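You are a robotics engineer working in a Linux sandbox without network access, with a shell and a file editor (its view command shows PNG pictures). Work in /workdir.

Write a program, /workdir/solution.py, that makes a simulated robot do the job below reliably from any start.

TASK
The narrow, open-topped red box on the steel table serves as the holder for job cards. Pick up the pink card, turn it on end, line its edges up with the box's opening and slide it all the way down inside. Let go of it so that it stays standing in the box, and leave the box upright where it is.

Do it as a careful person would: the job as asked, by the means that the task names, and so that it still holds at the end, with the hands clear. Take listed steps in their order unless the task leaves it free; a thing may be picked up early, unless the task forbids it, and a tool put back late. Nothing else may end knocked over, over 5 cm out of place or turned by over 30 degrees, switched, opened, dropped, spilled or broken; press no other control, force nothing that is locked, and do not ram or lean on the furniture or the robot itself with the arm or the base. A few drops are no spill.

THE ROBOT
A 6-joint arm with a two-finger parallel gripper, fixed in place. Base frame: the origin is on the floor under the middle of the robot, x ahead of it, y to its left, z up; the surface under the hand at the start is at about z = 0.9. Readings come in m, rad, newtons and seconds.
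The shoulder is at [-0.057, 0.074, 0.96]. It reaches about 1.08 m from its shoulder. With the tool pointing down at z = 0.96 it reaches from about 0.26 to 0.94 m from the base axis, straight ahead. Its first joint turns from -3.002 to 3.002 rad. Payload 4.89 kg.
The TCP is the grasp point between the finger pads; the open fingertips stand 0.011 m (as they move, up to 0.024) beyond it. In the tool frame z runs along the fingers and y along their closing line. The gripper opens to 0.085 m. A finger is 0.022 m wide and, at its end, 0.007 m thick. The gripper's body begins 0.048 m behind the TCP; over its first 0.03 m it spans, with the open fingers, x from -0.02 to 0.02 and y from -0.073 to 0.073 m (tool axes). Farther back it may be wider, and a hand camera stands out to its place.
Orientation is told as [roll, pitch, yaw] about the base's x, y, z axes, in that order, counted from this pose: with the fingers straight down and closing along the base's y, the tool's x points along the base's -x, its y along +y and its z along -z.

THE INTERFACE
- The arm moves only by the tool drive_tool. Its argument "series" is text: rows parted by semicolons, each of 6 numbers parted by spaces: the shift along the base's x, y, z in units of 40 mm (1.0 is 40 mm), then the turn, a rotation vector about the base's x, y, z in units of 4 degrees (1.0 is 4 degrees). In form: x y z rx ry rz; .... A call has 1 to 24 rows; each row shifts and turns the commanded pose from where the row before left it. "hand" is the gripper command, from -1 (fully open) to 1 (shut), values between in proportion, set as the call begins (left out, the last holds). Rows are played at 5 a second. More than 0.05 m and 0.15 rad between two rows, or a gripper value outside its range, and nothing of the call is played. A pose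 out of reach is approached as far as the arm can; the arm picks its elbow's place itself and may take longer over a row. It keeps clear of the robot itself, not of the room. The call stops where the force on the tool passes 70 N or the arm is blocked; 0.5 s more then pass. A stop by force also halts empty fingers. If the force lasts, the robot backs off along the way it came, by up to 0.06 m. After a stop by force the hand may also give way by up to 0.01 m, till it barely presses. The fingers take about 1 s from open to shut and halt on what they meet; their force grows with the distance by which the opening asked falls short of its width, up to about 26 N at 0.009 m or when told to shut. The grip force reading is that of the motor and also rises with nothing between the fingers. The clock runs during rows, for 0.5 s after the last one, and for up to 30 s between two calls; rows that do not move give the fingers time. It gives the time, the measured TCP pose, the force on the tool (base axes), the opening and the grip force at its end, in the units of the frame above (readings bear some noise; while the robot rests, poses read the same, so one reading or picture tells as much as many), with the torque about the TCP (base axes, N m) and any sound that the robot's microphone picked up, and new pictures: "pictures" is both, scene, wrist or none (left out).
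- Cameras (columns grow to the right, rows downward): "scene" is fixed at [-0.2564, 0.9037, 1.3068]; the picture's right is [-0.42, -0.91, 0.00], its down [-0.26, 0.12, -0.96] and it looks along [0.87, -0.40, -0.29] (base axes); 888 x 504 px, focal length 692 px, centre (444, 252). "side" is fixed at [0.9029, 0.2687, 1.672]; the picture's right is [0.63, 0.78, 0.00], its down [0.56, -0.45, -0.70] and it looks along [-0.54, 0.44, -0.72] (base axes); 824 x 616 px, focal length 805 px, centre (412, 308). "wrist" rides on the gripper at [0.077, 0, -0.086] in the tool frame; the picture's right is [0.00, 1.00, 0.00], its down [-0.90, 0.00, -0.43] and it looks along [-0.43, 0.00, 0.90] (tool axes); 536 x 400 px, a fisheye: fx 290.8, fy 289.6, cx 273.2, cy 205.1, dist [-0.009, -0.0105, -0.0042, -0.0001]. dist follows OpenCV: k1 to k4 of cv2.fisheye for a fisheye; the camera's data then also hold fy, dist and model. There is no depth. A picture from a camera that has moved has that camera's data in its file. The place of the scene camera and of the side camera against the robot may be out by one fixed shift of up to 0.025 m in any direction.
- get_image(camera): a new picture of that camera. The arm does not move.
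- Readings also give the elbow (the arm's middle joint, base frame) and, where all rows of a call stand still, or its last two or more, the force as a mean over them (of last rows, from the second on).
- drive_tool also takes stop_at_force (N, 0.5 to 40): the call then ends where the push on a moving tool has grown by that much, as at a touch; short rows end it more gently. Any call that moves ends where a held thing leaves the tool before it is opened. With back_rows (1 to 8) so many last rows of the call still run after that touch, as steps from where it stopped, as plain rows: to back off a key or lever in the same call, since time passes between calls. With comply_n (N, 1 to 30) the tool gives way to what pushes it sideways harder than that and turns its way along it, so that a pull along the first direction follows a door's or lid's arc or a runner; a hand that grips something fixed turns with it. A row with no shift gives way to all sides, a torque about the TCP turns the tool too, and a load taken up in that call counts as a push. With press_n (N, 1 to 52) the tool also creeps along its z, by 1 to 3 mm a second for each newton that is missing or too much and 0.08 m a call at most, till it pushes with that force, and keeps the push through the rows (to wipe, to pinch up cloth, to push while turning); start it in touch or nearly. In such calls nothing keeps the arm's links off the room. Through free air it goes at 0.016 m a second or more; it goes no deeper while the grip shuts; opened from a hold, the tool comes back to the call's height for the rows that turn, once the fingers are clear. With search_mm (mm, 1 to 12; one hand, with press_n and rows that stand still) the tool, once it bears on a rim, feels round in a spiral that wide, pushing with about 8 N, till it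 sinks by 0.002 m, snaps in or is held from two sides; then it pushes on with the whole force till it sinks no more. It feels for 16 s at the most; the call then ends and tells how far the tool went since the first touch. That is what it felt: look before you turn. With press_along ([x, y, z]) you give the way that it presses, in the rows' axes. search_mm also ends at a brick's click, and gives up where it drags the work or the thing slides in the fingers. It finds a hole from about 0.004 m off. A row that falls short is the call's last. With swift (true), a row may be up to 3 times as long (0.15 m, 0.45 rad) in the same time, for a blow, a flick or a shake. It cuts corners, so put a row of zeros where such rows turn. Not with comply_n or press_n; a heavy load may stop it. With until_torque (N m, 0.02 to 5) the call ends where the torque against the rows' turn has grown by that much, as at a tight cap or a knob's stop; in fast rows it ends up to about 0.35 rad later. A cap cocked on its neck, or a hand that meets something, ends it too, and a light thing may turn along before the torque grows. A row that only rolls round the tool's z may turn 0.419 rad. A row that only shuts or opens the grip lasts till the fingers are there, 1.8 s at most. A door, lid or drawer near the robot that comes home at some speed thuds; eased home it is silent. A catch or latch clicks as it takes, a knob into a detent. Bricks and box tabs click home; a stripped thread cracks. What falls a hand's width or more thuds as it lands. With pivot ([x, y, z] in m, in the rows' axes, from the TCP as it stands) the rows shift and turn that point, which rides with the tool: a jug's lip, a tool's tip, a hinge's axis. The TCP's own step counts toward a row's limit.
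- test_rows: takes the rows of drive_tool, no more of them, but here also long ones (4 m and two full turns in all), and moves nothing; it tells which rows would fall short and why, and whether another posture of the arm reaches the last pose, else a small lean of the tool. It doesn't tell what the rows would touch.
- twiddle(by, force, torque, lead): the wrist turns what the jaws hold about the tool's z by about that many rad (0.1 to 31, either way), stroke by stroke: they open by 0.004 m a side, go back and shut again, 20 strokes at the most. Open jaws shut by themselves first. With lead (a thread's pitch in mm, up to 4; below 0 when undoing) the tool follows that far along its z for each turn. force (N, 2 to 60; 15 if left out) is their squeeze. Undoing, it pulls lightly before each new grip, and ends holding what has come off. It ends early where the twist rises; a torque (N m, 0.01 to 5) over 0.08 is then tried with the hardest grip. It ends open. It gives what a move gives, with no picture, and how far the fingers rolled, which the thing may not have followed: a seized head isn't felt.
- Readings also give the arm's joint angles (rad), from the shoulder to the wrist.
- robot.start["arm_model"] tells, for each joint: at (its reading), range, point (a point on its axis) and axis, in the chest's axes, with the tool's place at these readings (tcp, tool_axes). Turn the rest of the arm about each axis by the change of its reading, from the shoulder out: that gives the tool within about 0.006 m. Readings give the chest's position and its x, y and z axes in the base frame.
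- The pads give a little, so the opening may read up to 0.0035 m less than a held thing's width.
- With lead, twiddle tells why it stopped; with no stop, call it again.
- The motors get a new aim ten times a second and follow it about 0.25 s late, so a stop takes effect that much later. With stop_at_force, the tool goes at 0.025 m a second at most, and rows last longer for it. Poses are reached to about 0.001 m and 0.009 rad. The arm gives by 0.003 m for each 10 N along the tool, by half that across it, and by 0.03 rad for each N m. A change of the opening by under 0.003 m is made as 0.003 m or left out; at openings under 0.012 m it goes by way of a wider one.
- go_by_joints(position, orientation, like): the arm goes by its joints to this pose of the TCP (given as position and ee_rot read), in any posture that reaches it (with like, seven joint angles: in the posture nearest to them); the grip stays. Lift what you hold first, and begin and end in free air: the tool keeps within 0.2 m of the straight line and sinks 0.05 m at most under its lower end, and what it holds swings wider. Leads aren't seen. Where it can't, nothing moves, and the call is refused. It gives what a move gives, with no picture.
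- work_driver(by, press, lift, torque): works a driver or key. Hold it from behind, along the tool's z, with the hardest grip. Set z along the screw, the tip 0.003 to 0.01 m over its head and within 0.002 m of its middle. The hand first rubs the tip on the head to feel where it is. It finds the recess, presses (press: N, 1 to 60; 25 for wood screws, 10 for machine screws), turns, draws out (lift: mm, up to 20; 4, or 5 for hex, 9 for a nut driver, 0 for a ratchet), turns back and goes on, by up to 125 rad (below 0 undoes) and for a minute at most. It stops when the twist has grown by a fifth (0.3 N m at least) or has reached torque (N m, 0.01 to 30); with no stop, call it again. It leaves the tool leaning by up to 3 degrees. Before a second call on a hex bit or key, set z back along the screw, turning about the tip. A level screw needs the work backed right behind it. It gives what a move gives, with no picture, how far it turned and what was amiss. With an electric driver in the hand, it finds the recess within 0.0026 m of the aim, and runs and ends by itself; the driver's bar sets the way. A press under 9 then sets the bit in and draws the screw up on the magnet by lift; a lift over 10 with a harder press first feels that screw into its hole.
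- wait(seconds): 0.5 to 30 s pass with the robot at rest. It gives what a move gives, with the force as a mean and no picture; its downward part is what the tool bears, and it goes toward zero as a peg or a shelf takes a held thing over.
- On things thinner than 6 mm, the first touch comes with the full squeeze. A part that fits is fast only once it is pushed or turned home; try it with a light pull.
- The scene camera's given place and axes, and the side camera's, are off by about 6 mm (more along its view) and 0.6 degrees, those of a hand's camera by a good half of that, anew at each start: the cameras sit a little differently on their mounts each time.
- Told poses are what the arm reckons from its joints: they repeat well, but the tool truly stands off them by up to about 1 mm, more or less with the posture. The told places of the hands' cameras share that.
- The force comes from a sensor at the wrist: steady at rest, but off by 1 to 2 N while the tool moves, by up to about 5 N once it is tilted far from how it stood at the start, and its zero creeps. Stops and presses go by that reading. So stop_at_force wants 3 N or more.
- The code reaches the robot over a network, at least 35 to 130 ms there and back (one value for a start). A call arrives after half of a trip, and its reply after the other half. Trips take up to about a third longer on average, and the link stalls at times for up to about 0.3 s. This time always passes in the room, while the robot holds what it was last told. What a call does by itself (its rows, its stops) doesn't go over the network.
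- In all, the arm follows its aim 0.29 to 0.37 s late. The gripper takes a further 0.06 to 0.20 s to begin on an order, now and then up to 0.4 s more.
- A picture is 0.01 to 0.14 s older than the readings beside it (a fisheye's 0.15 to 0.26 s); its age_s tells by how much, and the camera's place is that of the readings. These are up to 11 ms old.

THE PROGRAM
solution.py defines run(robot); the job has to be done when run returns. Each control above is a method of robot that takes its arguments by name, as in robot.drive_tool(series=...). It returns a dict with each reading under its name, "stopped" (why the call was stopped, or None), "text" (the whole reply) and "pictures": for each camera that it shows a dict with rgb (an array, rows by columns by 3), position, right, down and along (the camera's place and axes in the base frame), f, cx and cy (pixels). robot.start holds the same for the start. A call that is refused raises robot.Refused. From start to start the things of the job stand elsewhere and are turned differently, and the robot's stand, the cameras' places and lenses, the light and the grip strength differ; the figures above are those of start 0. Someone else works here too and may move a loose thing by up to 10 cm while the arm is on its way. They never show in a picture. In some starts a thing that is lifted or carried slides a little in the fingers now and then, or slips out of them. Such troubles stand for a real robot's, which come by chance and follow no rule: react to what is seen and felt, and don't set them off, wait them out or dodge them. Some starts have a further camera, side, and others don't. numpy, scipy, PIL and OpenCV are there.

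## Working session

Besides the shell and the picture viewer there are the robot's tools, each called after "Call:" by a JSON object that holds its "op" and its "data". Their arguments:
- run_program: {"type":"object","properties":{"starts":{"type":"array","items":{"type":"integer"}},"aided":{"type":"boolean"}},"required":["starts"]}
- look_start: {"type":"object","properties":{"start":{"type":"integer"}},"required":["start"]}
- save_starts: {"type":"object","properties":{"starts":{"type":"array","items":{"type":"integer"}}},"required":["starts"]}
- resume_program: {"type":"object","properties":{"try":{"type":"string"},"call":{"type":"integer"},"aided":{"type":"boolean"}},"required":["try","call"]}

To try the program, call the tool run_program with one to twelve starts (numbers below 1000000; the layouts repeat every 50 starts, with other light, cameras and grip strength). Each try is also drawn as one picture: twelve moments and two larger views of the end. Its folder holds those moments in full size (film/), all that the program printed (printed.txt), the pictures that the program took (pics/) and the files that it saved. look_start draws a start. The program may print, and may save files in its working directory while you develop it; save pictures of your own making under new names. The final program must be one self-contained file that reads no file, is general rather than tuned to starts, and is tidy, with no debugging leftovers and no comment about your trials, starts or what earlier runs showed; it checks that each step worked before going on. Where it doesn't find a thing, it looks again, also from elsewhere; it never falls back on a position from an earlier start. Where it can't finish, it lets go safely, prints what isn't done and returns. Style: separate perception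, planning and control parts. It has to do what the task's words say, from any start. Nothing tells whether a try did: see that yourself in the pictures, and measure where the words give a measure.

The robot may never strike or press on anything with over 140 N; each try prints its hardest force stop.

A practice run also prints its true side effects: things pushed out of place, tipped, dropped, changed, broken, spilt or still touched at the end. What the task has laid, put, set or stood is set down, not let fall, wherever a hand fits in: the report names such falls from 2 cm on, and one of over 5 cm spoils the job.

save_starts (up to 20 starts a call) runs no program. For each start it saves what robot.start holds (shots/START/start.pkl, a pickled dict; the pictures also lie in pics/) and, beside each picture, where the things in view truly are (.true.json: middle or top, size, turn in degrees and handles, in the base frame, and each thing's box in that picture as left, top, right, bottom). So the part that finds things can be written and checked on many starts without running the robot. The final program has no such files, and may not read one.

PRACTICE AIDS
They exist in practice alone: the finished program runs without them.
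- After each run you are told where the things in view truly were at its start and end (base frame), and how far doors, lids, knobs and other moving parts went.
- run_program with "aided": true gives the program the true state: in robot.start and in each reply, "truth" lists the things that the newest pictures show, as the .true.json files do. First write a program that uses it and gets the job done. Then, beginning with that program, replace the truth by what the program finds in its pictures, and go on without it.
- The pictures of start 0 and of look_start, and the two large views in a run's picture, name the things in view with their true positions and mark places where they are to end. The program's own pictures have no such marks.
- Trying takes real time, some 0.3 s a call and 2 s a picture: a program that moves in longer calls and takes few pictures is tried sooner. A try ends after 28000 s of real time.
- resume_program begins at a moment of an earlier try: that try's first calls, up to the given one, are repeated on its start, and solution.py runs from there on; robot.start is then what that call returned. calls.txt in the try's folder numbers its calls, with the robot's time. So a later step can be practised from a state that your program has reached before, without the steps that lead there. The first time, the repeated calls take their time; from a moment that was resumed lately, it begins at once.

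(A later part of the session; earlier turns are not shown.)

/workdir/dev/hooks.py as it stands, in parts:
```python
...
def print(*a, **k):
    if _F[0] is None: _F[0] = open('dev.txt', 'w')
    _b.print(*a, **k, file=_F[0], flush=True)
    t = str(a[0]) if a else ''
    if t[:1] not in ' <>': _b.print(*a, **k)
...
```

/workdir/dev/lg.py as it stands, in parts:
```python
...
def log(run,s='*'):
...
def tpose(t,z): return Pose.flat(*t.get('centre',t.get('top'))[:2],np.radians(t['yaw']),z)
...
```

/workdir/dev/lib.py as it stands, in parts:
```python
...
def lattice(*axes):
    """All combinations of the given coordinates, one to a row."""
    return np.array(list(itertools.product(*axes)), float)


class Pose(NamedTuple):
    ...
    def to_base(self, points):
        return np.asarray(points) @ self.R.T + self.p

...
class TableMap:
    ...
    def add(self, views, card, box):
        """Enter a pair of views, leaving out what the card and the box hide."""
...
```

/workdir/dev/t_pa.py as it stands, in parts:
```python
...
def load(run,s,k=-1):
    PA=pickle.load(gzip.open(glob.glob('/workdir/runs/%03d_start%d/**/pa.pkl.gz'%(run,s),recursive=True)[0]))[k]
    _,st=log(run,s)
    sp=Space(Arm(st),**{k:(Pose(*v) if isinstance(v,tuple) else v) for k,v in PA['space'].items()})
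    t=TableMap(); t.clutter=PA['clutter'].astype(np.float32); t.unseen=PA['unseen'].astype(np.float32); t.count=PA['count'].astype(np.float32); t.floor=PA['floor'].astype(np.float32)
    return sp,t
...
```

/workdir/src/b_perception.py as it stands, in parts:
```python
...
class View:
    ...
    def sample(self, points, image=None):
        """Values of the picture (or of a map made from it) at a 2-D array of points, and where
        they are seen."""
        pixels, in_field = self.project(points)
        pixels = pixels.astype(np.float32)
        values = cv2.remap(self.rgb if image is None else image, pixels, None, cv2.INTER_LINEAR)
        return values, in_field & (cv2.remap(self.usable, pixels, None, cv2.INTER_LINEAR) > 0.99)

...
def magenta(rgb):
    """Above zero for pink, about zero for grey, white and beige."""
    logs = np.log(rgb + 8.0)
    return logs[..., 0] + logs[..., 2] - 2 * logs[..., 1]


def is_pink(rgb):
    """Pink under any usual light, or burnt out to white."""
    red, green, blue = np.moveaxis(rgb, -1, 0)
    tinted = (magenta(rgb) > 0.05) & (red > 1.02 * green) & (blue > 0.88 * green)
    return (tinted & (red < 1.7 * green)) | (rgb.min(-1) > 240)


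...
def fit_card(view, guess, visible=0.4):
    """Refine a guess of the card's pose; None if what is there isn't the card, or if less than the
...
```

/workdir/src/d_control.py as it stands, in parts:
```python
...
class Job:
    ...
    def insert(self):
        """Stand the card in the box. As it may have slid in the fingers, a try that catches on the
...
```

```bash
cd /workdir && cat src/d_control.py
```

```text
# ======================================================================================
# Control
# ======================================================================================

ATTEMPTS = 20
SEARCH_MIDDLE = (0.5, 0.25)     # the card is looked for within this circle on the table
SEARCH_RADIUS = 0.85
EMPTY_WIDTH = 0.0007            # shut jaws read less than this with nothing between them
PRESS_FORCE = 11.0
TOUCH_FORCE = 4.0
FAR_LEAN = 0.57                 # a card that spans the box from wall to wall leans more than this
SIDE_STEP = (-0.055, -0.05, 0)  # from one view of a pair to the other, in the edge's frame
STILL = np.zeros(6)


class Setback(Exception):
    """A step didn't work."""


class NoRoute(Setback):
    """A move couldn't be planned, so nothing has moved."""


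class Mover:
    """Plays paths on the robot and keeps its latest readings."""

    def __init__(self, robot):
        self.robot = robot
        self.arm = Arm(robot.start)
        self.opening = FULL_OPENING
        self._note(robot.start)

    def _note(self, reply):
        axes = Rotation.from_euler("xyz", reply["ee_rot"]).as_matrix() @ TOOL_DOWN
        self.tool = Pose(np.array(reply["position"]), axes)
        self.joints = np.array(reply["joint angles"])[self.arm.moving]
        self.width = reply["gripper_width"]
        return reply["stopped"]

    def _rows(self, poses, shift, angle):
        """Rows from where the tool stands through the poses, none longer than the given steps."""
        dense = sweep([self.tool, *poses], shift / 4, angle / 4)
        rows, last = [], dense[0]
        for pose, following in zip(dense[1:], [*dense[2:], None]):
            if (following is None or np.linalg.norm(following.p - last.p) > shift
                    or np.linalg.norm(last.turn_to(following)) > angle):
                rows.append(np.append((pose.p - last.p) / 0.04, last.turn_to(pose) / np.radians(4)))
                last = pose
        return rows

    @staticmethod
    def _series(rows):
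        return ";".join(" ".join(f"{value:.5f}" for value in row) for row in rows)

    def _play(self, rows, **options):
        """Play the rows; returns why the robot stopped early, or None."""
        for first in range(0, len(rows), 24):
            reply = self.robot.drive_tool(series=self._series(rows[first:first + 24]), **options)
            if self._note(reply):
                return reply["stopped"]
        return None

    def can_follow(self, poses):
        """Whether the robot itself finds the poses in reach."""
        rows = self._rows(poses, 0.04, 0.13)
        if len(rows) > 24:
            rows = self._rows(poses, 0.04 * len(rows) / 17, 0.13 * len(rows) / 17)[:24]
        return not self.robot.test_rows(series=self._series(rows)).get("would fall short")

    def move(self, *poses, shift=0.03, angle=0.1):
        """Go through the poses in free air."""
        stopped = self._play(self._rows(poses, shift, angle) + [STILL])
        if stopped:
            raise Setback(f"a move was stopped ({stopped})")
        if (np.linalg.norm(poses[-1].p - self.tool.p) > 0.012
                or np.linalg.norm(self.tool.turn_to(poses[-1])) > 0.06):
            raise Setback("the arm fell short of a pose")

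    def feel(self, *poses, shift=0.003):
        """Go slowly through the poses; True if something was touched on the way."""
        return bool(self._play(self._rows(poses, shift, 0.02), stop_at_force=TOUCH_FORCE))

    def press(self, *poses):
        """Push down, while going through the poses if there are any; False if stopped early."""
        rows = self._rows(poses, 0.008, 0.05) + [STILL] if poses else [STILL] * 6
        return not self._play(rows, press_n=PRESS_FORCE, press_along=[0, 0, -1])

    def lift_off(self):
        """End a press gently. The robot takes the card for a held thing and stops as it stays."""
        self._play(self._rows([self.tool.shifted(0.015 * UP)], 0.003, 0.1))
        self.move(self.tool.shifted(0.05 * UP))

    def set_opening(self, opening):
        self.opening = opening
        self._play([STILL] * 6, hand=1 - 2 * opening / FULL_OPENING)

    def rest(self):
        self._note(self.robot.wait(seconds=0.5))


class Eyes:
    """The cameras, with what has been learnt of how they sit."""

    def __init__(self, robot, mover):
        self.robot, self.mover = robot, mover
        pictures = robot.start["pictures"]
        self.fixed_names = [name for name in ("side", "scene") if name in pictures]
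        self.wrist_error = np.zeros(3)
        self.mount = mover.tool.inverse() @ View(pictures["wrist"]).pose

    def _picture(self, name):
        return self.robot.get_image(camera=name)["pictures"][name]

    def wrist(self):
        self.mover.rest()
        shift = self.mover.tool.R @ self.mount.R @ self.wrist_error
        return View(self._picture("wrist"), shift, self.mover.tool, self.mover.width)

    def correct_wrist(self, error, views):
        """Allow for an error in the wrist camera's place from now on, and in the views given."""
        self.wrist_error += error
        for view in views:
            view.pose = view.pose.shifted(view.pose.R @ error)

    def fixed(self):
        return [View(self._picture(name)) for name in self.fixed_names]


class Job:
    """The steps of the job. Each checks its outcome and raises Setback if it didn't work."""

    def __init__(self, robot):
        self.mover = Mover(robot)
        self.eyes = Eyes(robot, self.mover)
        self.card = self.box = self.edge = self.table = None
        self.box_measured = False
        self.stretches = []     # the parts of the table's edge that have been measured closely
        self.shunned = []       # places at the edge where the card couldn't be taken
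        self.pick = None        # where and how the card is to be taken
        self.grip = None        # the held card in the tool frame
        self.taken = None       # the tool's pose when it took the card at the table's edge
        self.held_width = None  # the jaws' opening when they last took the card
        self.stood_again = False
        self.stalls = 0         # slides in a row that left the card where it was
        self.way_out = []       # poses that lead from a tight place to free air

    @property
    def space(self):
        mover = self.mover
        return Space(mover.arm, mover.opening, self.edge, self.box, self.card, self.grip).widened()

    # ---- getting about ----

    def travel(self, goals):
        """Go to the first of the joint goals that a clear route leads to."""
        for goal in goals[:5]:
            route = plan_route(self.space, self.mover.joints, goal)
            poses = [] if route is None else [self.mover.arm.pose(joints) for joints in route]
            if poses and self.mover.can_follow(poses):
                speed = 1.0 if self.grip is None else 0.7
                return self.mover.move(*poses, shift=0.04 * speed, angle=0.13 * speed)
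        raise NoRoute("no clear route was found")

    def travel_to(self, pose):
        goal = self.mover.arm.solve(pose)
        self.travel([] if goal is None else [goal])

    def look(self, target, distance, lines, **options):
        self.travel(plan_look(self.space, self.eyes.mount, self.mover.joints, lines, target, distance,
                              **options))
        return self.eyes.wrist()

    def look_down(self, place, facing=None):
        return self.look(np.array([*place[:2], TABLE_Z]), 0.28, sight_lines(0.0, 0.25), facing=facing)

    def second_view(self, shift):
        """Step aside for another view, as nearly by the shift as there is room for."""
        for angle in np.radians([0, 40, -40, 80, -80, 130, -130, 180]):
            pose = self.mover.tool.shifted(turn(UP, angle) @ shift)
            if self.space.follow([pose], 0.02) is not None and self.mover.can_follow([pose]):
                self.mover.move(pose)
                return self.eyes.wrist()
        raise NoRoute("there is no room for a second view")

    def map_pair(self, first, shift):
        views = [first, self.second_view(shift)]
        self.table.add(views, self.card, self.box)
        return views

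    # ---- finding things ----

    def spot_things(self):
        """Rough places of the card and the box, looking from elsewhere while one is missing."""
        card, boxes = None, []
        for bearing in (None, 0.7, 0.0, 1.2, -0.6):
            if bearing is None:
                views = [self.eyes.wrist()]
            else:
                place = turn(UP, bearing) @ [0.62, 0.0, 0.0] + TABLE_Z * UP
                views = [self.look(place, 0.45, sight_lines(0.3, 0.5), lift=0.15)]
            views += self.eyes.fixed()
            if not self.box_measured:
                boxes += [box for view in views for box in spot_boxes(view)]
                self.box = max(boxes, key=lambda box: box[1])[0] if boxes else self.box
            cards = (find_card(view, card_plane(SEARCH_MIDDLE), SEARCH_RADIUS) for view in views)
            card = card or next(filter(None, cards), None)
            if card and (boxes or self.box_measured):
                self.card = lying(card.pose)
                return
        raise Setback(f"the {'box' if card else 'card'} wasn't found")

    def measure_card(self, view):
        if self.box_measured:
            mask_box(view, self.box)
        found = find_card(view, card_plane(self.card.p), 0.16)
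        if not found:
            raise Setback("the card isn't where it was")
        self.card = lying(found.pose)
        return found

    def survey(self):
        """Measure the card from two sides, which also sets the wrist camera right, then map the
        table from there to its edge."""
        outward, sideways = np.array([-1.0, 0.0, 0.0]), np.array([0.0, 1.0, 0.0])
        views = [self.look_down(self.card.p + 0.03 * outward + 0.03 * sideways, -outward)]
        self.measure_card(views[0])
        views.append(self.second_view(0.045 * outward - 0.06 * sideways))
        sightings = [(views[1], self.measure_card(views[1]))]
        view = self.look_down(self.card.p - 0.07 * outward - 0.03 * sideways, outward)
        sightings.append((view, self.measure_card(view)))
        error = wrist_camera_error(sightings)
        if np.linalg.norm(error[:2]) > 0.015:
            raise Setback("the card was moved")
        self.eyes.correct_wrist(error, views)
        view = self.eyes.wrist()
        self.measure_card(view)
        self.table, self.stretches = TableMap(), []
        self.table.add(views, self.card, self.box)
        for zigzag in (1, -1) * 4:
            _, view = self.map_pair(view, 0.07 * outward + 0.055 * zigzag * sideways)
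            self.edge = self.table.rough_edge()
            if self.edge and self.space.depth(view.pose.p) < 0.13:
                return
        if self.edge is None:
            raise Setback("the table's edge wasn't found")

    def map_around(self, place):
        view = self.look_down(place + 0.05 * self.edge.R[:, 0], -self.edge.R[:, 0])
        return self.map_pair(view, self.edge.R @ SIDE_STEP)

    def edge_known_at(self, place):
        return any(abs(stretch.to_local(place)[1]) < 0.2 for stretch in self.stretches)

    def measure_edge(self, near):
        """Fit the table's edge close to a place, from another spot along it if need be."""
        for aside in (0.03, 0.12, -0.08):
            with contextlib.suppress(NoRoute):
                views = self.map_around(near + self.edge.R @ [0.045, aside, 0.0])
                if not self.stretches:
                    self.edge = self.table.rough_edge() or self.edge
                stretch = fit_edge(views, self.edge, self.card)
                if stretch:
                    self.stretches.append(stretch)
                    self.edge = join_edges(self.stretches)
                    return
        self.shunned.append(near)
        self.edge = self.edge if self.stretches else None
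        raise Setback("the table's edge couldn't be measured")

    def look_round_box(self, lift):
        """Views of the box from up to three sides, as far apart as the arm's reach allows. Those
        that face its long walls come first."""
        lines, sides = sorted(sight_lines(0.6, 0.8), key=lambda line: -abs(line @ self.box.R[:, 1])), []
        for likeness in (0.7, 0.7, 0.7, 0.95, 0.95):
            fresh = [line for line in lines
                     if all(unit(line[:2]) @ side < likeness for side in sides)]
            with contextlib.suppress(NoRoute):
                view = self.look(self.box.p + 0.055 * UP, 0.31, fresh, lift=lift)
                sides.append(unit((self.box.p - view.pose.p)[:2]))
                yield view
            if len(sides) == 3:
                return

    def measure_box(self):
        self.box_measured = False
        for view in self.look_round_box(0.33):
            box = find_box(view, self.box.p)
            if box:
                self.box, self.box_measured = box, True
                return
        raise Setback("the box isn't where it was")

    def inspect_box(self):
        """The card's pose if it rests in, on or against the box; else None."""
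        self.card = card_in_box(self.box, 0.0, 1, 0.0, (0.0, 0.0), FLOOR_HEIGHT)
        views = list(self.look_round_box(0.2))
        self.box = refit_box(views, self.box)
        card = find_card_at_box(views, self.box) if len(views) > 1 else None
        self.card = card if card and is_propped(self.box, card) else None
        return self.card

    # ---- sliding the card over the edge ----

    def look_at_card(self):
        """Measure the card and, if it has far to go, map the table on its way."""
        view = self.look_down(self.card.p + 0.04 * self.edge.R[:, 0], -self.edge.R[:, 0])
        self.measure_card(view)
        self.card = self.card.nearest_twin(self.edge)
        if self.space.depth(self.card.p) > 0.1:
            with contextlib.suppress(NoRoute):
                self.map_pair(view, self.edge.R @ SIDE_STEP)

    def card_stayed(self):
        """Measure the card under the fingers; False if it isn't seen close to where it should be."""
        view, expected = self.eyes.wrist(), self.card
        mask_box(view, self.box)
        found = fit_card(view, expected.shifted(CARD_HALF[2] * UP), visible=0.25)
        self.card = lying(found.pose) if found else expected
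        return bool(found) and apart(self.card, expected) < 0.012

    def drag(self, goal):
        hold = self.card.inverse() @ self.mover.tool
        went = self.mover.press(*[pose @ hold for pose in sweep([self.card, goal])])
        self.card = self.mover.tool @ hold.inverse()
        return went

    def drag_into_view(self, goal):
        """If the box hides the card's outline, take one short step that keeps far from the edge."""
        step = self.card.towards(goal, min(1.0, 0.04 / apart(self.card, goal)))
        if view_is_blocked(self.space, self.card, self.mover.tool) and self.space.depth(step.p) > 0.08:
            self.drag(step)

    def slide(self, plan):
        """Drag the card with the fingertips, leg by leg, for as long as it is seen to follow."""
        mover = self.mover
        mover.set_opening(SLIDE_OPENING)
        self.card = plan.cards[0]
        self.travel_to((self.card @ plan.hold).shifted(HOVER * UP))
        if not self.card_stayed() and not view_is_blocked(self.space, self.card, mover.tool):
            return
        tool = self.card @ plan.hold
        self.way_out = [tool.shifted(HOVER * UP)]
        mover.move(tool.shifted(0.03 * UP))
        if not mover.feel(tool.shifted(-0.008 * UP)) or mover.tool.p[2] > tool.p[2] + 0.007:
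            raise Setback("the card doesn't lie flat on the table")
        self.way_out = []
        for goal in plan.cards[1:] if mover.press() else []:
            if apart(self.card, goal) < 0.005:
                continue
            if not self.card_stayed():
                self.drag_into_view(goal)
                break
            if not self.drag(goal):
                break
        mover.lift_off()

    def ready_to_take(self):
        return (self.edge.to_local(self.card.p)[0] < MIDDLE_INSIDE + 0.005 and grasp_joints(
            self.space, self.card, self.pick.side, grip_for(self.pick.slant)) is not None)

    def choose_slide(self):
        """Plan a slide, and plan again after each look that its way or its end still needs."""
        for _ in range(10):
            self.pick, slide = plan_approach(self.space, self.table, self.shunned, self.stalls)
            if slide is None:
                break
            unseen = blind_spot(self.space, self.table, slide)
            if self.pick and not self.edge_known_at(self.pick.card.p):
                self.measure_edge(self.pick.card.p)
            elif unseen is not None:
                self.table.waive(unseen)
                with contextlib.suppress(NoRoute):
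                    self.map_around(unseen)
            else:
                return slide
        self.edge = None
        raise Setback("no way to the table's edge was found")

    def bring_to_edge(self):
        """Slide the card, and look at it, until it overhangs the edge where it can be taken."""
        for _ in range(8):
            slide = self.choose_slide()
            self.slide(slide)
            self.look_at_card()
            if self.pick and self.ready_to_take():
                return
            before = slide.cards[0]
            self.stalls = self.stalls + 1 if apart(self.card.nearest_twin(before), before) < 0.01 else 0
        raise Setback("the card didn't come to lie over the edge")

    # ---- taking it and standing it in the box ----

    def grasp(self, grip, tool, lifted):
        """Put the open fingers over the card's end, shut them and lift."""
        mover = self.mover
        if mover.feel(tool):
            raise Setback("the fingers met something on their way to the card")
        mover.set_opening(0.0)
        if not EMPTY_WIDTH < mover.width < 0.006:
            raise Setback("the fingers didn't close on the card")
        self.card, self.grip, self.held_width, self.way_out = None, grip, mover.width, []
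        mover.move(lifted, shift=0.02)

    def take_at_edge(self):
        grip = grip_for(self.pick.slant)
        self.taken = gripped_pose(self.card, self.pick.side, grip)
        before, above, lifted = edge_waypoints(self.edge, self.taken)
        self.mover.set_opening(APPROACH_OPENING)
        self.travel_to(above)
        self.mover.move(before, shift=0.015)
        self.way_out = [before, above]
        self.grasp(grip, self.taken, lifted)

    def take_from_table(self):
        """Find the lying card, bring it to the table's edge and take it there by its faces."""
        self.spot_things()
        if self.edge is None:
            self.survey()
        else:
            self.look_at_card()
        self.measure_box()
        if not any(plan_insertions(self.space, self.box, grip_for(slant)) for slant in SLANTS):
            raise Setback("the box is out of reach")
        self.bring_to_edge()
        try:
            self.take_at_edge()
        except Setback:
            self.shunned.append(self.pick.card.p)
            self.stretches = []
            raise

    def take_from_box(self):
        """Take a card that has come to rest in, on or against the box."""
        plan = plan_regrasp(self.space, self.card)
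        if plan is None:
            raise Setback("the card leans on the box with no end free to take")
        grip, (before, tool, lifted) = plan
        self.mover.set_opening(REGRASP_OPENING)
        self.travel_to(before)
        self.taken, self.way_out = None, [before]
        self.grasp(grip, tool, lifted)

    def holds_card(self):
        return self.grip is not None and self.mover.width > EMPTY_WIDTH

    def insertions(self):
        plans = plan_insertions(self.space, self.box, self.grip)
        if not plans:
            raise Setback("the box is out of reach with this grip")
        return sorted(plans, key=lambda plan: insertion_cost(plan, self.mover.joints))

    def line_up(self):
        """Carry the card over the box, making sure that this is still there; returns the way in."""
        arm = self.mover.arm
        self.travel([joints for plan in self.insertions() for joints in viewpoints(arm, plan)])
        box = fit_box(self.eyes.wrist(), self.box, support=0.7)
        if box is None or apart(box, self.box) > 0.01:
            self.measure_box()
        elif abs(self.box.to_local(box.p)[1]) > 0.003:
            self.box = box
        plan = self.insertions()[0]
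        self.travel_to(plan.poses[0])
        return plan

    def lower(self, poses):
        """Slide the card down until it meets something; True if that is the box's floor."""
        mover = self.mover
        touched = mover.feel(*poses, poses[-1].shifted(-0.014 * UP), shift=0.004)
        view = self.eyes.wrist()
        if not self.holds_card():
            raise Setback("the card slipped out of the fingers")
        return touched and mover.tool.p[2] < poses[-1].p[2] + 0.04 and box_is_at(view, self.box)

    def insert(self):
        """Stand the card in the box. As it may have slid in the fingers, a try that catches on the
        way is followed by ones that aim nearer to one end of the opening. The farthest of them comes
        first if the jaws have closed further, for then they hold only the card's very edge."""
        mover, aims = self.mover, [0.0, 0.018, -0.018, 0.05]
        while aims:
            plan = self.line_up()
            aim = aims.pop(-1 if mover.width < self.held_width - 0.0006 else 0)
            poses = [pose.shifted(aim * plan.card.R[:, 1]) for pose in plan.poses]
            if self.lower(poses):
                offset = mover.tool.p - plan.poses[-1].p
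                self.let_go(RELEASE_OPENING, [pose.shifted(offset) for pose in plan.retreat])
                return
            passed = [pose for pose in poses[:0:-1] if pose.p[2] > mover.tool.p[2]]
            mover.move(*passed, poses[0], shift=0.012)
        raise Setback("the card didn't reach the box's floor")

    def card_stands(self):
        card = self.inspect_box()
        return card is not None and stands_in(self.box, card)

    def stand_card(self):
        if self.card is not None and is_propped(self.box, self.card):
            self.take_from_box()
        else:
            self.take_from_table()
        self.insert()
        if not self.card_stands():
            raise Setback("the card isn't seen standing in the box")

    # ---- the whole, and the way back from a setback ----

    def attempt(self):
        """Do what is left of the job. A card that has tipped far over in the box is stood once more."""
        if self.held_width is None or not self.card_stands():
            self.stand_card()
        if lean_of(self.card) > FAR_LEAN and not self.stood_again:
            self.stood_again = True
            self.stand_card()

    def let_go(self, opening, way_out):
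        """Open the fingers if they are shut, and take the hand away."""
        self.grip, self.way_out = None, []
        if self.mover.opening == 0.0:
            self.mover.set_opening(opening)
        self.mover.move(*way_out, shift=0.012)

    def put_back(self):
        """Lay a held card down where it was taken."""
        if self.holds_card() and self.taken:
            before, above, lifted = edge_waypoints(self.edge, self.taken)
            self.travel_to(lifted)
            self.mover.feel(self.taken)
            self.let_go(APPROACH_OPENING, [before, above])

    def clear_hand(self):
        """Set a card that is still held on whatever lies below it, and lift the hand clear."""
        tool = self.mover.tool
        if self.holds_card():
            self.mover.feel(tool.shifted((TABLE_Z - tool.p[2]) * UP))
        self.let_go(APPROACH_OPENING, self.way_out or [tool.shifted(0.04 * UP)])


def succeeds(robot, step):
    try:
        step()
        return True
    except (Setback, robot.Refused) as setback:
        print(f"Setback: {setback}.")
        return False


def run(robot):
    job = Job(robot)
    for _ in range(ATTEMPTS):
        if succeeds(robot, job.attempt):
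            lean = np.degrees(lean_of(job.card))
            print(f"Done: the card stands in the box, leaning by about {lean:.0f} degrees.")
            return
        succeeds(robot, job.put_back)
        succeeds(robot, job.clear_hand)
    print("Not done: the card isn't seen standing in the box.")
```

```bash
cd /workdir && cat src/a_geometry.py src/b2_perception.py; cat dev/hooks.py
```

```text
"""Stand the pink job card on end in the red box.

The card is too thin to be pinched off the table, so the fingertips slide it part way over the
table's edge. There it is taken by its faces, turned on end, lined up with the box's opening,
lowered until it meets the box's floor, and let go leaning lightly towards one long wall.

Parts: geometry, perception, planning, control. Units are m, rad, N and s, in the base frame.
"""
import contextlib
import itertools
from typing import NamedTuple

import cv2
import numpy as np
from scipy import ndimage, optimize, sparse, spatial
from scipy.sparse import csgraph
from scipy.spatial.transform import Rotation

# ======================================================================================
# Geometry
# ======================================================================================

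UP = np.array([0.0, 0.0, 1.0])
TOOL_DOWN = np.diag([-1.0, 1.0, -1.0])
TABLE_Z = 0.9
FULL_OPENING = 0.085
CAMERA_PLACE = np.array([0.077, 0.0, -0.086])   # in the tool frame

CARD_HALF = np.array([0.0635, 0.038, 0.001])    # along, across, through
BOX_HALF = np.array([0.070, 0.033, 0.039])
RIM_HALF = np.array([0.066, 0.0268])            # outer outline of its pale rim
RIM_HEIGHT = 0.079
FLOOR_HEIGHT = 0.003
FILL_HEIGHT = 0.05                              # what is lower in the box can't be seen


def unit(vector):
    return vector / np.linalg.norm(vector, axis=-1, keepdims=True)


def turn(axis, angle):
    return Rotation.from_rotvec(np.asarray(axis, float) * angle).as_matrix()


def wrap(angle, period=2 * np.pi):
    return (angle + period / 2) % period - period / 2


def lattice(*axes):
    """All combinations of the given coordinates, one to a row."""
    return np.array(list(itertools.product(*axes)), float)


class Pose(NamedTuple):
    """A place and a matrix whose columns are the axes. A card's x runs along it, its z through
    it; a box's origin is under its middle; the table edge's x points in over the table."""
    p: np.ndarray
    R: np.ndarray

    @staticmethod
    def flat(x, y, yaw, z=0.0):
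        return Pose(np.array([x, y, z], float), turn(UP, yaw))

    @property
    def yaw(self):
        return np.arctan2(self.R[1, 0], self.R[0, 0])

    def __matmul__(self, other):
        return Pose(self.p + self.R @ other.p, self.R @ other.R)

    def inverse(self):
        return Pose(-self.R.T @ self.p, self.R.T)

    def to_base(self, points):
        return np.asarray(points) @ self.R.T + self.p

    def to_local(self, points):
        return (np.asarray(points) - self.p) @ self.R

    def shifted(self, shift):
        return Pose(self.p + shift, self.R)

    def turn_to(self, other):
        return Rotation.from_matrix(other.R @ self.R.T).as_rotvec()

    def towards(self, other, share):
        return Pose(self.p + share * (other.p - self.p), turn(self.turn_to(other), share) @ self.R)

    def nearest_twin(self, other):
        """This pose or the same turned half round its z, whichever points more like the other."""
        return self if self.R[:, 0] @ other.R[:, 0] >= 0 else self @ Pose.flat(0, 0, np.pi)


def apart(first, second):
    """About how far the points of a card-sized thing move from one pose to the other."""
    return np.linalg.norm(first.p - second.p) + 0.07 * np.linalg.norm(first.turn_to(second))


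def block_distance(points, pose, half):
    """Distances from the points to a block with these half sizes; below zero inside it."""
    outside = np.abs(pose.to_local(points)) - half
    return np.linalg.norm(np.maximum(outside, 0), axis=-1) + np.minimum(outside.max(-1), 0)


def box_distance(points, box):
    return block_distance(points, box.shifted(BOX_HALF[2] * UP), BOX_HALF)


def fingertip_reach(opening):
    """How far the fingertips stand beyond the TCP."""
    return np.interp(opening, [0.0, 0.043, 0.056, FULL_OPENING], [0.024, 0.0223, 0.020, 0.011])


def card_in_box(box, heading, side, lean, shift, height):
    """The pose of the card with the middle of its lower end at a shift (along, towards 'side')
    from the box's middle and a height over the table."""
    along = turn(UP, heading) @ box.R[:, 0]
    wall = side * box.R[:, 1]
    up = np.cos(lean) * UP + np.sin(lean) * unit(wall - (wall @ along) * along)
    foot = box.p + shift[0] * box.R[:, 0] + shift[1] * wall + height * UP
    return Pose(foot + CARD_HALF[0] * up, np.column_stack([-up, along, np.cross(along, up)]))
def off_card(card, points):
    """How far the points lie outside the lying card's outline."""
    return (np.abs(card.to_local(points)) - CARD_HALF)[..., :2].max(-1)


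class TableMap:
    """What pairs of wrist views, taken a short way apart, show at the table's height. Marks on its
    top lie at the same place in both; raised things shift one way and the floor far the other."""

    def __init__(self):
        self.patch = Patch(Pose.flat(0.0, 0.0, 0.0, TABLE_Z), 1.05, 0.002)
        self.points = self.patch.points()
        self.count, self.matches, self.pale, self.floor, self.waived, self.unseen, self.clutter = (
            np.zeros((7, *self.points.shape[:2]), np.float32))
        self.usual = 1.0        # how well bare table matches with this camera

    def _blur(self, values, seen, width):
        spread = width / self.patch.cell
        return (cv2.GaussianBlur(values * seen, (0, 0), spread)
                / (cv2.GaussianBlur(seen, (0, 0), spread) + 1e-6))

    def _compare(self, views, points, wanted, fine, coarse):
        """Where both views show the points, how alike their marks are, and the second's brightness."""
        colours, seen = zip(*(view.sample(points) for view in views))
        seen = (seen[0] & seen[1] & wanted).astype(np.float32)
        greys = [np.log(rgb.mean(-1) + 10.0) for rgb in colours]
        a, b = (np.tanh((self._blur(grey, seen, fine) - self._blur(grey, seen, coarse)) / 0.04)
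                for grey in greys)
        match = 2 * self._blur(a * b, seen, coarse) / (self._blur(a * a + b * b, seen, coarse) + 0.15)
        return seen, seen * match, greys[1]

    def add(self, views, card, box):
        """Enter a pair of views, leaving out what the card and the box hide."""
        eye = views[0].pose.p
        covered = off_card(card, self.points) < 0.006
        self.waived += covered
        wanted = ~covered & (np.linalg.norm(self.points - views[1].pose.p, axis=-1) < 0.46)
        for view in views:
            wanted[wanted] = ~hidden_by_box(view.pose.p, box, self.points[wanted])
        seen, match, grey = self._compare(views, self.points, wanted, 0.0012, 0.005)
        self.count += seen
        self.matches += match
        self.pale += seen * (grey - self._blur(grey, seen, 0.04) > 0.3)
        on_floor = eye + (self.points - eye) * eye[2] / (eye[2] - TABLE_Z)
        self.floor += self._compare(views, on_floor, wanted, 0.002, 0.01)[1] > 0.65
        top = (self.count > 0) & (self.floor == 0)
        self.usual = np.percentile(self.matches[top] / self.count[top], 75)
        self._find_clutter()

    def waive(self, place):
        """Ask for no further look at a place, whether it was seen or not."""
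        self.waived += np.linalg.norm(self.points - place, axis=-1) < 0.06
        self._find_clutter()

    def _find_clutter(self):
        """Rate places by the risk of sliding over them: pale things most, then wide raised ones,
        then what wasn't seen. The holes in the top are too small to count."""
        def blobs(marked, cells):
            disc = cv2.getStructuringElement(cv2.MORPH_ELLIPSE, (cells, cells))
            return cv2.dilate(cv2.morphologyEx(marked.astype(np.float32), cv2.MORPH_OPEN, disc),
                              np.ones((9, 9)))

        matches, count = (cv2.GaussianBlur(values, (0, 0), 3) for values in (self.matches, self.count))
        self.unseen = blobs(self.count + self.waived == 0, 15)
        self.clutter = np.maximum.reduce([10.0 * blobs(self.pale > 0.4 * self.count, 11),
                                          1.5 * blobs(matches < 0.65 * self.usual * count, 23),
                                          0.01 * self.unseen])

    def clutter_at(self, points):
        return self.patch.read(self.clutter, points)

    def unseen_at(self, points):
        return self.patch.read(self.unseen, points) > 0

    def rough_edge(self):
        """The line that parts the table from the floor on the robot's side, or None."""
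        seen = np.zeros(self.count.shape, bool)
        seen[::3, ::3] = (self.count + self.floor)[::3, ::3] > 0
        is_floor = self.floor[seen] > 0
        is_top = ramp(self.matches[seen] / np.maximum(self.count[seen], 1) / self.usual, 0.27, 0.8)
        step, band, best = 0.005, 8, (0.4, None)
        at = np.arange(2 * band, 300 - band)
        for yaw in np.radians(np.arange(-75, 75.1, 1.0)):
            normal = turn(UP, yaw)[:, 0]
            bins = np.clip(self.points[seen] @ normal / step, 0, 299).astype(int)
            area, top, floor = (np.append(0, np.bincount(bins, weights, 300).cumsum())
                                for weights in (None, is_top, is_floor))
            inner, outer = ((top[end] - top[end - band]) / (area[end] - area[end - band] + 40)
                            for end in (at + band, at))
            score = (inner - outer) * (floor[at] > max(250, 0.7 * floor[-1]))
            if score.max() > best[0]:
                best = score.max(), Pose.flat(*(normal * step * at[score.argmax()])[:2], yaw, TABLE_Z)
        return best[1]


def fit_edge(views, guess, card):
    """The line near the guess where both views show a step in colour, or None."""
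    edge = guess @ Pose.flat(0.01, guess.to_local(views[1].pose.p)[1], 0.0)
    along, offsets = np.arange(-0.24, 0.24, 0.002), np.arange(-0.055, 0.0551, 0.0005)
    points = edge.to_base(lattice(offsets, along, [0.0])).reshape(len(offsets), -1, 3)
    steps = []
    for view in views:
        colours, seen = view.sample(points)
        slope = ndimage.gaussian_filter(np.log(colours + 10.0), (2.5, 2, 0), order=(1, 0, 0))
        slope = np.hypot(slope.mean(-1), 2 * (slope[..., 0] - slope[..., 2]))
        seen = ndimage.minimum_filter(seen & (off_card(card, points) > 0.004), (13, 7))
        steps.append(seen * slope / (slope + 0.04))
    step = np.minimum(*steps)
    lines = lattice(np.arange(-0.03, 0.0301, 0.0005), np.arange(-0.1, 0.1001, 0.002))
    rows = np.rint((lines[:, :1] - lines[:, 1:] * along - offsets[0]) / 0.0005).astype(int)
    strengths = step[rows, np.arange(len(along))].sum(1)
    best = strengths.argmax()
    if strengths[best] < max(35.0, 2.0 * np.median(strengths)):
        return None
    return edge @ Pose.flat(lines[best, 0], 0.0, lines[best, 1])


def join_edges(stretches):
    """The one line through the measured stretches of the table's edge."""
    ends = np.vstack([stretch.to_base(lattice([0], [-0.1, 0.1], [0])) for stretch in stretches])
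    depth, along, _ = stretches[0].to_local(ends).T
    slope, offset = np.polyfit(along, depth, 1)
    return stretches[0] @ Pose.flat(offset, 0.0, -np.arctan(slope))


def wrist_camera_error(sightings):
    """How far the wrist camera sits off its told place, in its own axes, from (view, sighting) pairs
    of the resting card with the camera rolled differently. The card's seen size gives its distance."""
    rows, targets = [0.1 * np.eye(3, 5)], [np.zeros(3)]
    for view, card in sightings:
        place = view.pose.p + (card.pose.p - view.pose.p) * GLOW / card.scale
        rows.append(np.hstack([-view.pose.R, np.eye(3, 2)]))
        targets.append(place - card.pose.p * UP)
    return np.linalg.lstsq(np.vstack(rows), np.concatenate(targets), rcond=None)[0][:3]


# ---- DEV HOOKS ----
import time as _time, pickle as _pickle, traceback as _tb
np.set_printoptions(precision=4, suppress=True, linewidth=200)
_T = {}
import builtins as _b
_F = [None]
def print(*a, **k):
    if _F[0] is None: _F[0] = open('dev.txt', 'w')
    _b.print(*a, **k, file=_F[0], flush=True)
    t = str(a[0]) if a else ''
    if t[:1] not in ' <>': _b.print(*a, **k)
_LOG = []
class _Proxy:
    def __init__(s, robot):
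        s._r = robot; s.start = robot.start; s.Refused = robot.Refused; s._last = {}; s._t = 0; s._n = 0; s._state = {k: robot.start[k] for k in ('position', 'ee_rot', 'gripper_width', 'joint angles', 'time_s')}
        s._truth(robot.start)
    def _truth(s, r):
        for t in r.get('truth') or []:
            if t['name'] in ('job card', 'tea box'):
                c = np.array(t.get('centre', t.get('top')))
                key = (*np.round(c[:2 if t['name'] == 'tea box' else 3], 4), round(t['yaw'], 1), t.get('tilt') or 0)
                _T[t['name']] = t
                if s._last.get(t['name']) != key:
                    s._last[t['name']] = key
                    print('      TRUE', t['name'], c, 'yaw', t['yaw'], 'tilt', t.get('tilt'), t.get('foot_top_z'), s._inhand(r, t, c))
    def _inhand(s, r, t, c):
        j = _JOB[0]
        if j is None or j.grip is None or t['name'] != 'job card' or 'position' not in r: return ''
        P = Pose(np.array(r['position']), Rotation.from_euler('xyz', r['ee_rot']).as_matrix() @ TOOL_DOWN) @ j.grip
        return 'INHAND %s ext %.3f' % (np.round(1000 * P.to_local(c), 1), 2 * np.abs(P.R[2]) @ CARD_HALF)
    def __getattr__(s, name):
        f = getattr(s._r, name)
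        def g(**kw):
            r = f(**kw); s._n += 1
            if name == 'drive_tool':
                o = {k: round(v, 2) for k, v in kw.items() if k not in ('series', 'press_along')}
                print('    #%d t%.1f rows%d' % (s._n, r['time_s'], kw['series'].count(';') + 1), o or '', r['position'], 'F', r['ft_force'], 'w', r['gripper_width'], r['gripper_force'], r['stopped'] or '', r.get('sound') or '')
            elif name == 'test_rows' and r.get('would fall short'):
                print('    #%d test_rows:' % s._n, str(r['would fall short'])[:200])
            elif name == 'get_image':
                print('    #%d picture' % s._n, kw['camera'])
                _LOG.append(dict(n=s._n, cam=kw['camera'], state=s._state, truth=r.get('truth'), step=list(_STACK), pic=r['pictures'][kw['camera']],
                                 job={k: (None if getattr(_JOB[0], k, None) is None else tuple(getattr(_JOB[0], k))) for k in ('card', 'box', 'edge', 'grip')}, werr=np.array(_JOB[0].eyes.wrist_error)))
            if 'position' in r:
                s._state = {k: r[k] for k in ('position', 'ee_rot', 'gripper_width', 'joint angles', 'time_s')}
            s._truth(r)
            return r
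        return g
_STACK = []; _JOB = [None]
def _err(P, name):
    t = _T.get(name)
    if P is None: return '-'
    if t is not None and abs(P.R[2, 2]) < 0.99: return 'err3 %s tilt %.0f' % (np.round(1000 * (P.p - np.array(t['centre'])), 1), np.degrees(np.arccos(abs(P.R[2, 2]))))
    if t is None: return '%s %.1f' % (P.p, np.degrees(P.yaw))
    c = np.array(t.get('centre', t.get('top')))
    return 'err %.1f %.1f mm %.1f deg' % (*(1000 * (P.p - c)[:2]), np.degrees(wrap(P.yaw - np.radians(t['yaw']), np.pi)))
def _wrap(name):
    f = getattr(Job, name)
    def g(self, *a, **k):
        _JOB[0] = self; t0 = _time.process_time(); _STACK.append(name)
        if name not in _QUIET: print('>' * len(_STACK), name)
        try:
            return f(self, *a, **k)
        finally:
            if name not in _QUIET:
                e = self.edge
                print('<' * len(_STACK), name, 'cpu %.1f' % (_time.process_time() - t0), '| card', _err(self.card, 'job card'), '| box', _err(self.box, 'tea box'),
                      '| edge', '-' if e is None else '%.4f %.2f' % (e.p @ e.R[:, 0], np.degrees(e.yaw)),
                      '' if e is None or self.card is None else 'depth %.4f' % e.to_local(self.card.p)[0], '| werr', 1000 * self.eyes.wrist_error)
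            _STACK.pop()
    setattr(Job, name, g)
_QUIET = ('travel', 'travel_to', 'look', 'look_down', 'second_view', 'map_pair', 'measure_card', 'edge_known_at', 'ready_to_take', 'insertions', 'holds_card', 'look_round_box', 'card_stands')
for _n, _f in list(vars(Job).items()):
    if callable(_f) and not _n.startswith('_') and not isinstance(_f, (staticmethod, property)):
        _wrap(_n)
def _show(name, fmt):
    f = globals()[name]
    def g(*a, **k):
        r = f(*a, **k)
        if r is not None:
            print('   ', name, fmt(r, a))
        return r
    globals()[name] = g
0 and _show('plan_slide', lambda r, a: 'cost %.2f hold %.0f ' % (r.cost, np.degrees(r.hold.yaw)) + ' '.join('(%.3f %.3f %.0f)' % (*c.p[:2], np.degrees(c.yaw)) for c in r.cards))
0 and _show('plan_picks', lambda r, a: '%d ' % len(r) + ' '.join('(c%.2f y%.2f yaw%.0f sl%.0f s%d)' % (p.cost, p.card.p[1], np.degrees(p.card.yaw), np.degrees(p.slant), p.side) for p in r[:3]))
_show('plan_approach', lambda r, a: ('-' if r[0] is None else 'pick c%.2f y%.2f yaw%.0f sl%.0f s%d' % (r[0].cost, r[0].card.p[1], np.degrees(r[0].card.yaw), np.degrees(r[0].slant), r[0].side)) + (' none' if r[1] is None else ' slide hold %.0f ' % np.degrees(r[1].hold.yaw) + ' '.join('(%.3f %.3f %.0f)' % (*c.p[:2], np.degrees(c.yaw)) for c in r[1].cards)))
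_fc = find_card_at_box
_run = run
def run(robot):
    try:
        _run(_Proxy(robot))
    except Exception:
        print('CRASH ' + _tb.format_exc()[-500:])
    finally:
        c = _T.get('job card')
        if c: _b.print('END tilt', c.get('tilt'), c.get('foot_top_z'))
        for e in _LOG:
            ok, e['pic']['rgb'] = cv2.imencode('.png', np.ascontiguousarray(e['pic']['rgb']))
        _pickle.dump(dict(log=_LOG, start={k: v for k, v in robot.start.items()}), open('log.pkl', 'wb'))
_pa = plan_approach
_PA = []
def plan_approach(space, table, shunned, stalls):
    r = _pa(space, table, shunned, stalls)
    if len(_PA) < 8:
        _PA.append(dict(space={k: (tuple(v) if isinstance(v, Pose) else v) for k, v in space._asdict().items() if k != 'arm'}, clutter=table.clutter.astype(np.float16), unseen=table.unseen.astype(bool), count=table.count.astype(np.uint8), floor=table.floor.astype(np.uint8), shunned=list(shunned), stalls=stalls))
        import gzip
        _pickle.dump(_PA, gzip.open('pa.pkl.gz', 'wb', 1))
    return r
```

```bash
cd /workdir && cat > /tmp/c143.py <<'E'
import sys; sys.path.insert(0,'/workdir/dev')
from lg import *
L,st=log(54,143)
face = lattice(np.linspace(-0.05, 0.05, 11), np.linspace(-0.028, 0.028, 7), [0.0])[None]
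for e in L[:10]:
    t=e['T'].get('job card')
    if not t: print(e['n'],e['cam'],'no truth'); continue
    P=tpose(t,0.902)
    c,s=e['view'].sample(P.to_base(face))
    if s.mean()<0.3: print(e['n'],e['cam'],'unseen'); continue
    col=np.median(c[s],0); tab=np.median(e['view'].rgb[e['view'].usable>0],0)
    f=fit_card(e['view'],P)
    print(e['n'],e['cam'],col,'mag %.3f'%magenta(col),is_pink(col),'table',tab,'%.3f'%magenta(tab),f is not None)
E
python3 /tmp/c143.py
```

```text
2 wrist [209.8076 209.1055 231.0312] mag 0.099 False table [ 91.  99. 109.] 0.012 False
3 side [248.375  213.0225 223.4238] mag 0.194 True table [96. 92. 92.] 0.039 False
4 scene [205.9062 161.125  167.125 ] mag 0.270 True table [90. 83. 76.] -0.006 True
9 wrist [200.     201.8125 223.8555] mag 0.091 False table [ 92.  98. 106.] 0.014 False
12 wrist [196.2363 199.1318 220.8555] mag 0.086 False table [ 89.  95. 103.] 0.015 False
13 side [251.2188 225.4531 234.4814] mag 0.143 True table [95. 92. 92.] 0.030 False
14 scene [212.875  173.0166 178.5098] mag 0.229 True table [95. 88. 79.] -0.028 True
18 wrist [199.4688 201.6289 223.6895] mag 0.090 False table [ 92.  98. 106.] 0.014 False
21 wrist [181.9375 184.8164 204.8066] mag 0.084 False table [82. 88. 96.] 0.016 False
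22 side [251.168  225.2188 234.7109] mag 0.145 True table [95. 92. 92.] 0.030 False
```

```bash
cd /workdir && cat > /tmp/colstats.py <<'E'
import sys,os; sys.path.insert(0,'/workdir/dev')
from lg import *
face = lattice(np.linspace(-0.05, 0.05, 11), np.linspace(-0.028, 0.028, 7), [0.0])[None]
out=[]; seen=set()
for d in sorted(glob.glob('/workdir/runs/*_start*'),reverse=True):
    run,s=os.path.basename(d).split('_start'); 
    if not s.isdigit(): continue
    s=int(s)
    if s in seen: continue
    try: L,st=log(run,s)
    except Exception as ex: continue
    rows=[]
    for e in L:
        t=e['T'].get('job card')
        if not t or t.get('tilt') or abs(t.get('centre',[0,0,0])[2]-0.901)>0.003: continue
        P=tpose(t,0.902)
        c,m=e['view'].sample(P.to_base(face))
        if m.mean()<0.6: continue
        col=np.median(c[m],0); tab=np.median(e['view'].rgb[e['view'].usable>0][::7],0)
        rows.append((e['cam'],e['n'],col,tab))
    if not rows: continue
    seen.add(s)
    med={k:np.median(np.asarray(p['rgb']).reshape(-1,3)[::7],0) for k,p in st['pictures'].items()}
    out.append((int(run),s,rows,med))
pickle.dump(out,open('/tmp/colstats.pkl','wb'))
print(len(out))
E
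time python3 /tmp/colstats.py
```

```text
133
real	0m33.534s
user	0m31.643s
sys	0m1.876s
```

```bash
cd /workdir && cat > /tmp/colstats2.py <<'E'
import pickle,numpy as np
np.set_printoptions(precision=3,suppress=True,linewidth=200)
out=pickle.load(open('/tmp/colstats.pkl','rb'))
def mag(c): l=np.log(c+8); return l[...,0]+l[...,2]-2*l[...,1]
for cam in ('wrist','side','scene'):
    R=[]
    for run,s,rows,med in out:
        r=[x for x in rows if x[0]==cam and x[2].max()>110 and x[2].min()<240 and x[2][0]<1.7*x[2][1] and x[2][1]>1.3*x[3][1]]
        if not r: continue
        col=np.array([x[2] for x in r]); tab=np.array([x[3] for x in r]); m=med[cam]
        g=m[1]/m
        cb=col*g
        R.append([s,(col[:,0]/col[:,1]).min(),np.median(col[:,0]/col[:,1]),(col[:,2]/col[:,1]).min(),mag(col).min(),np.median(mag(col)),m[0]/m[1],m[2]/m[1],np.median(tab[:,0]/tab[:,1]),np.median(tab[:,2]/tab[:,1]),(cb[:,0]/cb[:,1]).min(),(cb[:,2]/cb[:,1]).min(),mag(cb).min()])
    R=np.array(R); print(cam,len(R))
    print('        s  rg_min rg_med bg_min mag_min mag_med | start r/g b/g | tab r/g b/g | bal rg bg mag')
    for q in (0,2,10,50,90,100): print(q,np.percentile(R,q,axis=0))
    print(R[np.argsort(R[:,1])[:8]])
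    print(R[np.argsort(R[:,4])[:8]])
E
python3 /tmp/colstats2.py
```

```text
wrist 133
        s  rg_min rg_med bg_min mag_min mag_med | start r/g b/g | tab r/g b/g | bal rg bg mag
0 [35.     0.984  0.988  0.974  0.069  0.078  0.91   0.791  0.937  0.913  0.962  0.923 -0.026]
2 [46.76   1.062  1.067  0.994  0.08   0.084  0.949  0.835  0.963  0.934  0.996  0.929 -0.005]
10 [60.2    1.072  1.085  1.011  0.098  0.112  0.985  0.929  1.     0.975  1.024  0.954  0.019]
50 [166.      1.122   1.139   1.033   0.15    0.17    1.043   1.036   1.048   1.027   1.072   0.995   0.076]
90 [335.8     1.19    1.205   1.061   0.198   0.216   1.111   1.102   1.102   1.086   1.152   1.116   0.168]
100 [349.      1.246   1.284   1.105   0.231   0.264   1.209   1.163   1.189   1.146   1.207   1.283   0.283]
[[143.      0.984   0.988   1.105   0.082   0.088   0.91    1.112   0.937   1.083   1.081   0.993   0.07 ]
 [311.      1.031   1.035   1.056   0.084   0.089   0.942   1.136   0.963   1.102   1.094   0.93    0.019]
 [300.      1.059   1.065   1.054   0.108   0.114   0.98    1.071   1.      1.05    1.081   0.984   0.061]
 [120.      1.064   1.071   1.018   0.082   0.086   1.009   1.018   1.025   1.008   1.055   1.001   0.057]
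 [347.      1.064   1.069   1.031   0.09    0.095   1.018   1.037   1.042   0.993   1.045   0.994   0.038]
 [303.      1.065   1.068   1.019   0.081   0.084   1.027   1.054   1.037   1.007   1.037   0.966   0.004]
 [207.      1.065   1.068   1.019   0.079   0.083   1.028   0.991   1.033   1.      1.037   1.028   0.062]
 [330.      1.067   1.083   1.023   0.087   0.108   1.053   1.068   1.057   1.06    1.014   0.959  -0.026]]
[[ 70.      1.068   1.078   1.002   0.069   0.078   1.04    1.02    1.06    1.009   1.027   0.982   0.012]
 [210.      1.093   1.103   0.986   0.072   0.084   1.097   0.947   1.085   0.948   0.996   1.041   0.035]
 [207.      1.065   1.068   1.019   0.079   0.083   1.028   0.991   1.033   1.      1.037   1.028   0.062]
 [303.      1.065   1.068   1.019   0.081   0.084   1.027   1.054   1.037   1.007   1.037   0.966   0.004]
 [122.      1.081   1.091   1.006   0.081   0.092   1.068   1.017   1.068   1.008   1.013   0.989   0.002]
 [143.      0.984   0.988   1.105   0.082   0.088   0.91    1.112   0.937   1.083   1.081   0.993   0.07 ]
 [120.      1.064   1.071   1.018   0.082   0.086   1.009   1.018   1.025   1.008   1.055   1.001   0.057]
 [311.      1.031   1.035   1.056   0.084   0.089   0.942   1.136   0.963   1.102   1.094   0.93    0.019]]
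side 132
        s  rg_min rg_med bg_min mag_min mag_med | start r/g b/g | tab r/g b/g | bal rg bg mag
0 [35.     0.931  0.931  0.976 -0.018 -0.018  0.877  0.846  0.877  0.829  0.932  0.916 -0.103]
2 [46.58   1.04   1.066  0.994  0.061  0.095  0.943  0.898  0.943  0.899  0.986  0.946 -0.004]
10 [60.1    1.086  1.087  1.014  0.11   0.116  0.98   0.958  0.984  0.955  1.035  0.975  0.049]
50 [167.5     1.134   1.136   1.034   0.154   0.157   1.043   1.013   1.043   1.018   1.083   1.021   0.101]
90 [335.9     1.191   1.192   1.066   0.204   0.207   1.103   1.076   1.103   1.08    1.149   1.071   0.174]
100 [349.      1.254   1.254   1.097   0.239   0.257   1.187   1.148   1.187   1.148   1.241   1.215   0.231]
[[191.      0.931   0.931   1.054  -0.018  -0.018   0.877   1.148   0.877   1.148   1.061   0.919  -0.024]
 [101.      0.955   1.051   1.038  -0.008   0.106   1.026   1.038   1.022   1.01    0.932   0.999  -0.069]
 [334.      1.005   1.069   1.009   0.014   0.093   1.025   1.101   1.03    1.098   0.981   0.916  -0.103]
 [ 41.      1.061   1.061   1.076   0.127   0.127   0.925   1.125   0.925   1.125   1.147   0.956   0.089]
 [300.      1.065   1.07    1.037   0.097   0.104   0.99    1.042   0.99    1.042   1.076   0.995   0.068]
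 [107.      1.068   1.068   1.073   0.132   0.132   0.935   1.109   0.935   1.12    1.143   0.968   0.097]
 [343.      1.07    1.1     1.025   0.089   0.116   1.032   1.011   1.037   1.016   1.037   1.014   0.049]
 [162.      1.074   1.08    1.033   0.1     0.106   0.979   1.074   0.984   1.084   1.097   0.962   0.052]]
[[191.      0.931   0.931   1.054  -0.018  -0.018   0.877   1.148   0.877   1.148   1.061   0.919  -0.024]
 [101.      0.955   1.051   1.038  -0.008   0.106   1.026   1.038   1.022   1.01    0.932   0.999  -0.069]
 [334.      1.005   1.069   1.009   0.014   0.093   1.025   1.101   1.03    1.098   0.981   0.916  -0.103]
 [343.      1.07    1.1     1.025   0.089   0.116   1.032   1.011   1.037   1.016   1.037   1.014   0.049]
 [207.      1.081   1.081   1.019   0.093   0.093   1.043   1.      1.043   1.      1.036   1.019   0.052]
 [156.      1.079   1.079   1.023   0.096   0.096   1.057   0.991   1.057   0.991   1.021   1.033   0.052]
 [300.      1.065   1.07    1.037   0.097   0.104   0.99    1.042   0.99    1.042   1.076   0.995   0.068]
 [162.      1.074   1.08    1.033   0.1     0.106   0.979   1.074   0.984   1.084   1.097   0.962   0.052]]
scene 129
        s  rg_min rg_med bg_min mag_min mag_med | start r/g b/g | tab r/g b/g | bal rg bg mag
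0 [35.     1.044  1.044  0.993  0.091  0.091  0.867  0.872  0.867  0.872  1.023  0.963  0.032]
2 [46.04   1.092  1.092  1.005  0.123  0.123  0.919  0.89   0.929  0.892  1.038  0.974  0.066]
10 [59.8    1.122  1.122  1.018  0.15   0.154  0.97   0.921  0.97   0.918  1.059  1.007  0.092]
50 [162.      1.173   1.179   1.045   0.2     0.203   1.051   0.987   1.051   0.987   1.123   1.052   0.176]
90 [336.2     1.231   1.238   1.084   0.255   0.255   1.112   1.067   1.115   1.058   1.208   1.125   0.234]
100 [349.      1.32    1.32    1.115   0.31    0.31    1.187   1.114   1.188   1.114   1.303   1.188   0.283]
[[328.      1.044   1.044   1.079   0.114   0.114   1.01    1.039   1.      1.039   1.034   1.038   0.068]
 [124.      1.08    1.08    1.055   0.126   0.126   0.883   1.078   0.883   1.078   1.222   0.979   0.173]
 [156.      1.088   1.088   1.01    0.091   0.091   1.042   0.983   1.042   0.983   1.044   1.027   0.068]
 [166.      1.095   1.095   1.082   0.164   0.164   1.011   1.045   1.011   1.045   1.083   1.035   0.11 ]
 [334.      1.105   1.109   1.065   0.158   0.162   0.942   1.107   0.946   1.102   1.173   0.963   0.118]
 [ 73.      1.106   1.106   1.046   0.139   0.139   0.948   1.042   0.948   1.031   1.167   1.004   0.152]
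 [ 54.      1.107   1.107   1.071   0.164   0.164   1.      1.025   1.      1.025   1.107   1.044   0.14 ]
 [311.      1.11    1.11    1.039   0.137   0.137   1.009   1.038   1.009   1.038   1.1     1.001   0.092]]
[[156.      1.088   1.088   1.01    0.091   0.091   1.042   0.983   1.042   0.983   1.044   1.027   0.068]
 [328.      1.044   1.044   1.079   0.114   0.114   1.01    1.039   1.      1.039   1.034   1.038   0.068]
 [122.      1.117   1.117   1.016   0.123   0.123   1.088   1.009   1.088   1.009   1.026   1.007   0.032]
 [303.      1.114   1.114   1.021   0.124   0.124   1.018   1.009   1.018   1.009   1.094   1.012   0.098]
 [124.      1.08    1.08    1.055   0.126   0.126   0.883   1.078   0.883   1.078   1.222   0.979   0.173]
 [311.      1.11    1.11    1.039   0.137   0.137   1.009   1.038   1.009   1.038   1.1     1.001   0.092]
 [ 73.      1.106   1.106   1.046   0.139   0.139   0.948   1.042   0.948   1.031   1.167   1.004   0.152]
 [141.      1.116   1.116   1.037   0.141   0.141   0.969   1.041   0.969   1.041   1.152   0.996   0.132]]
```

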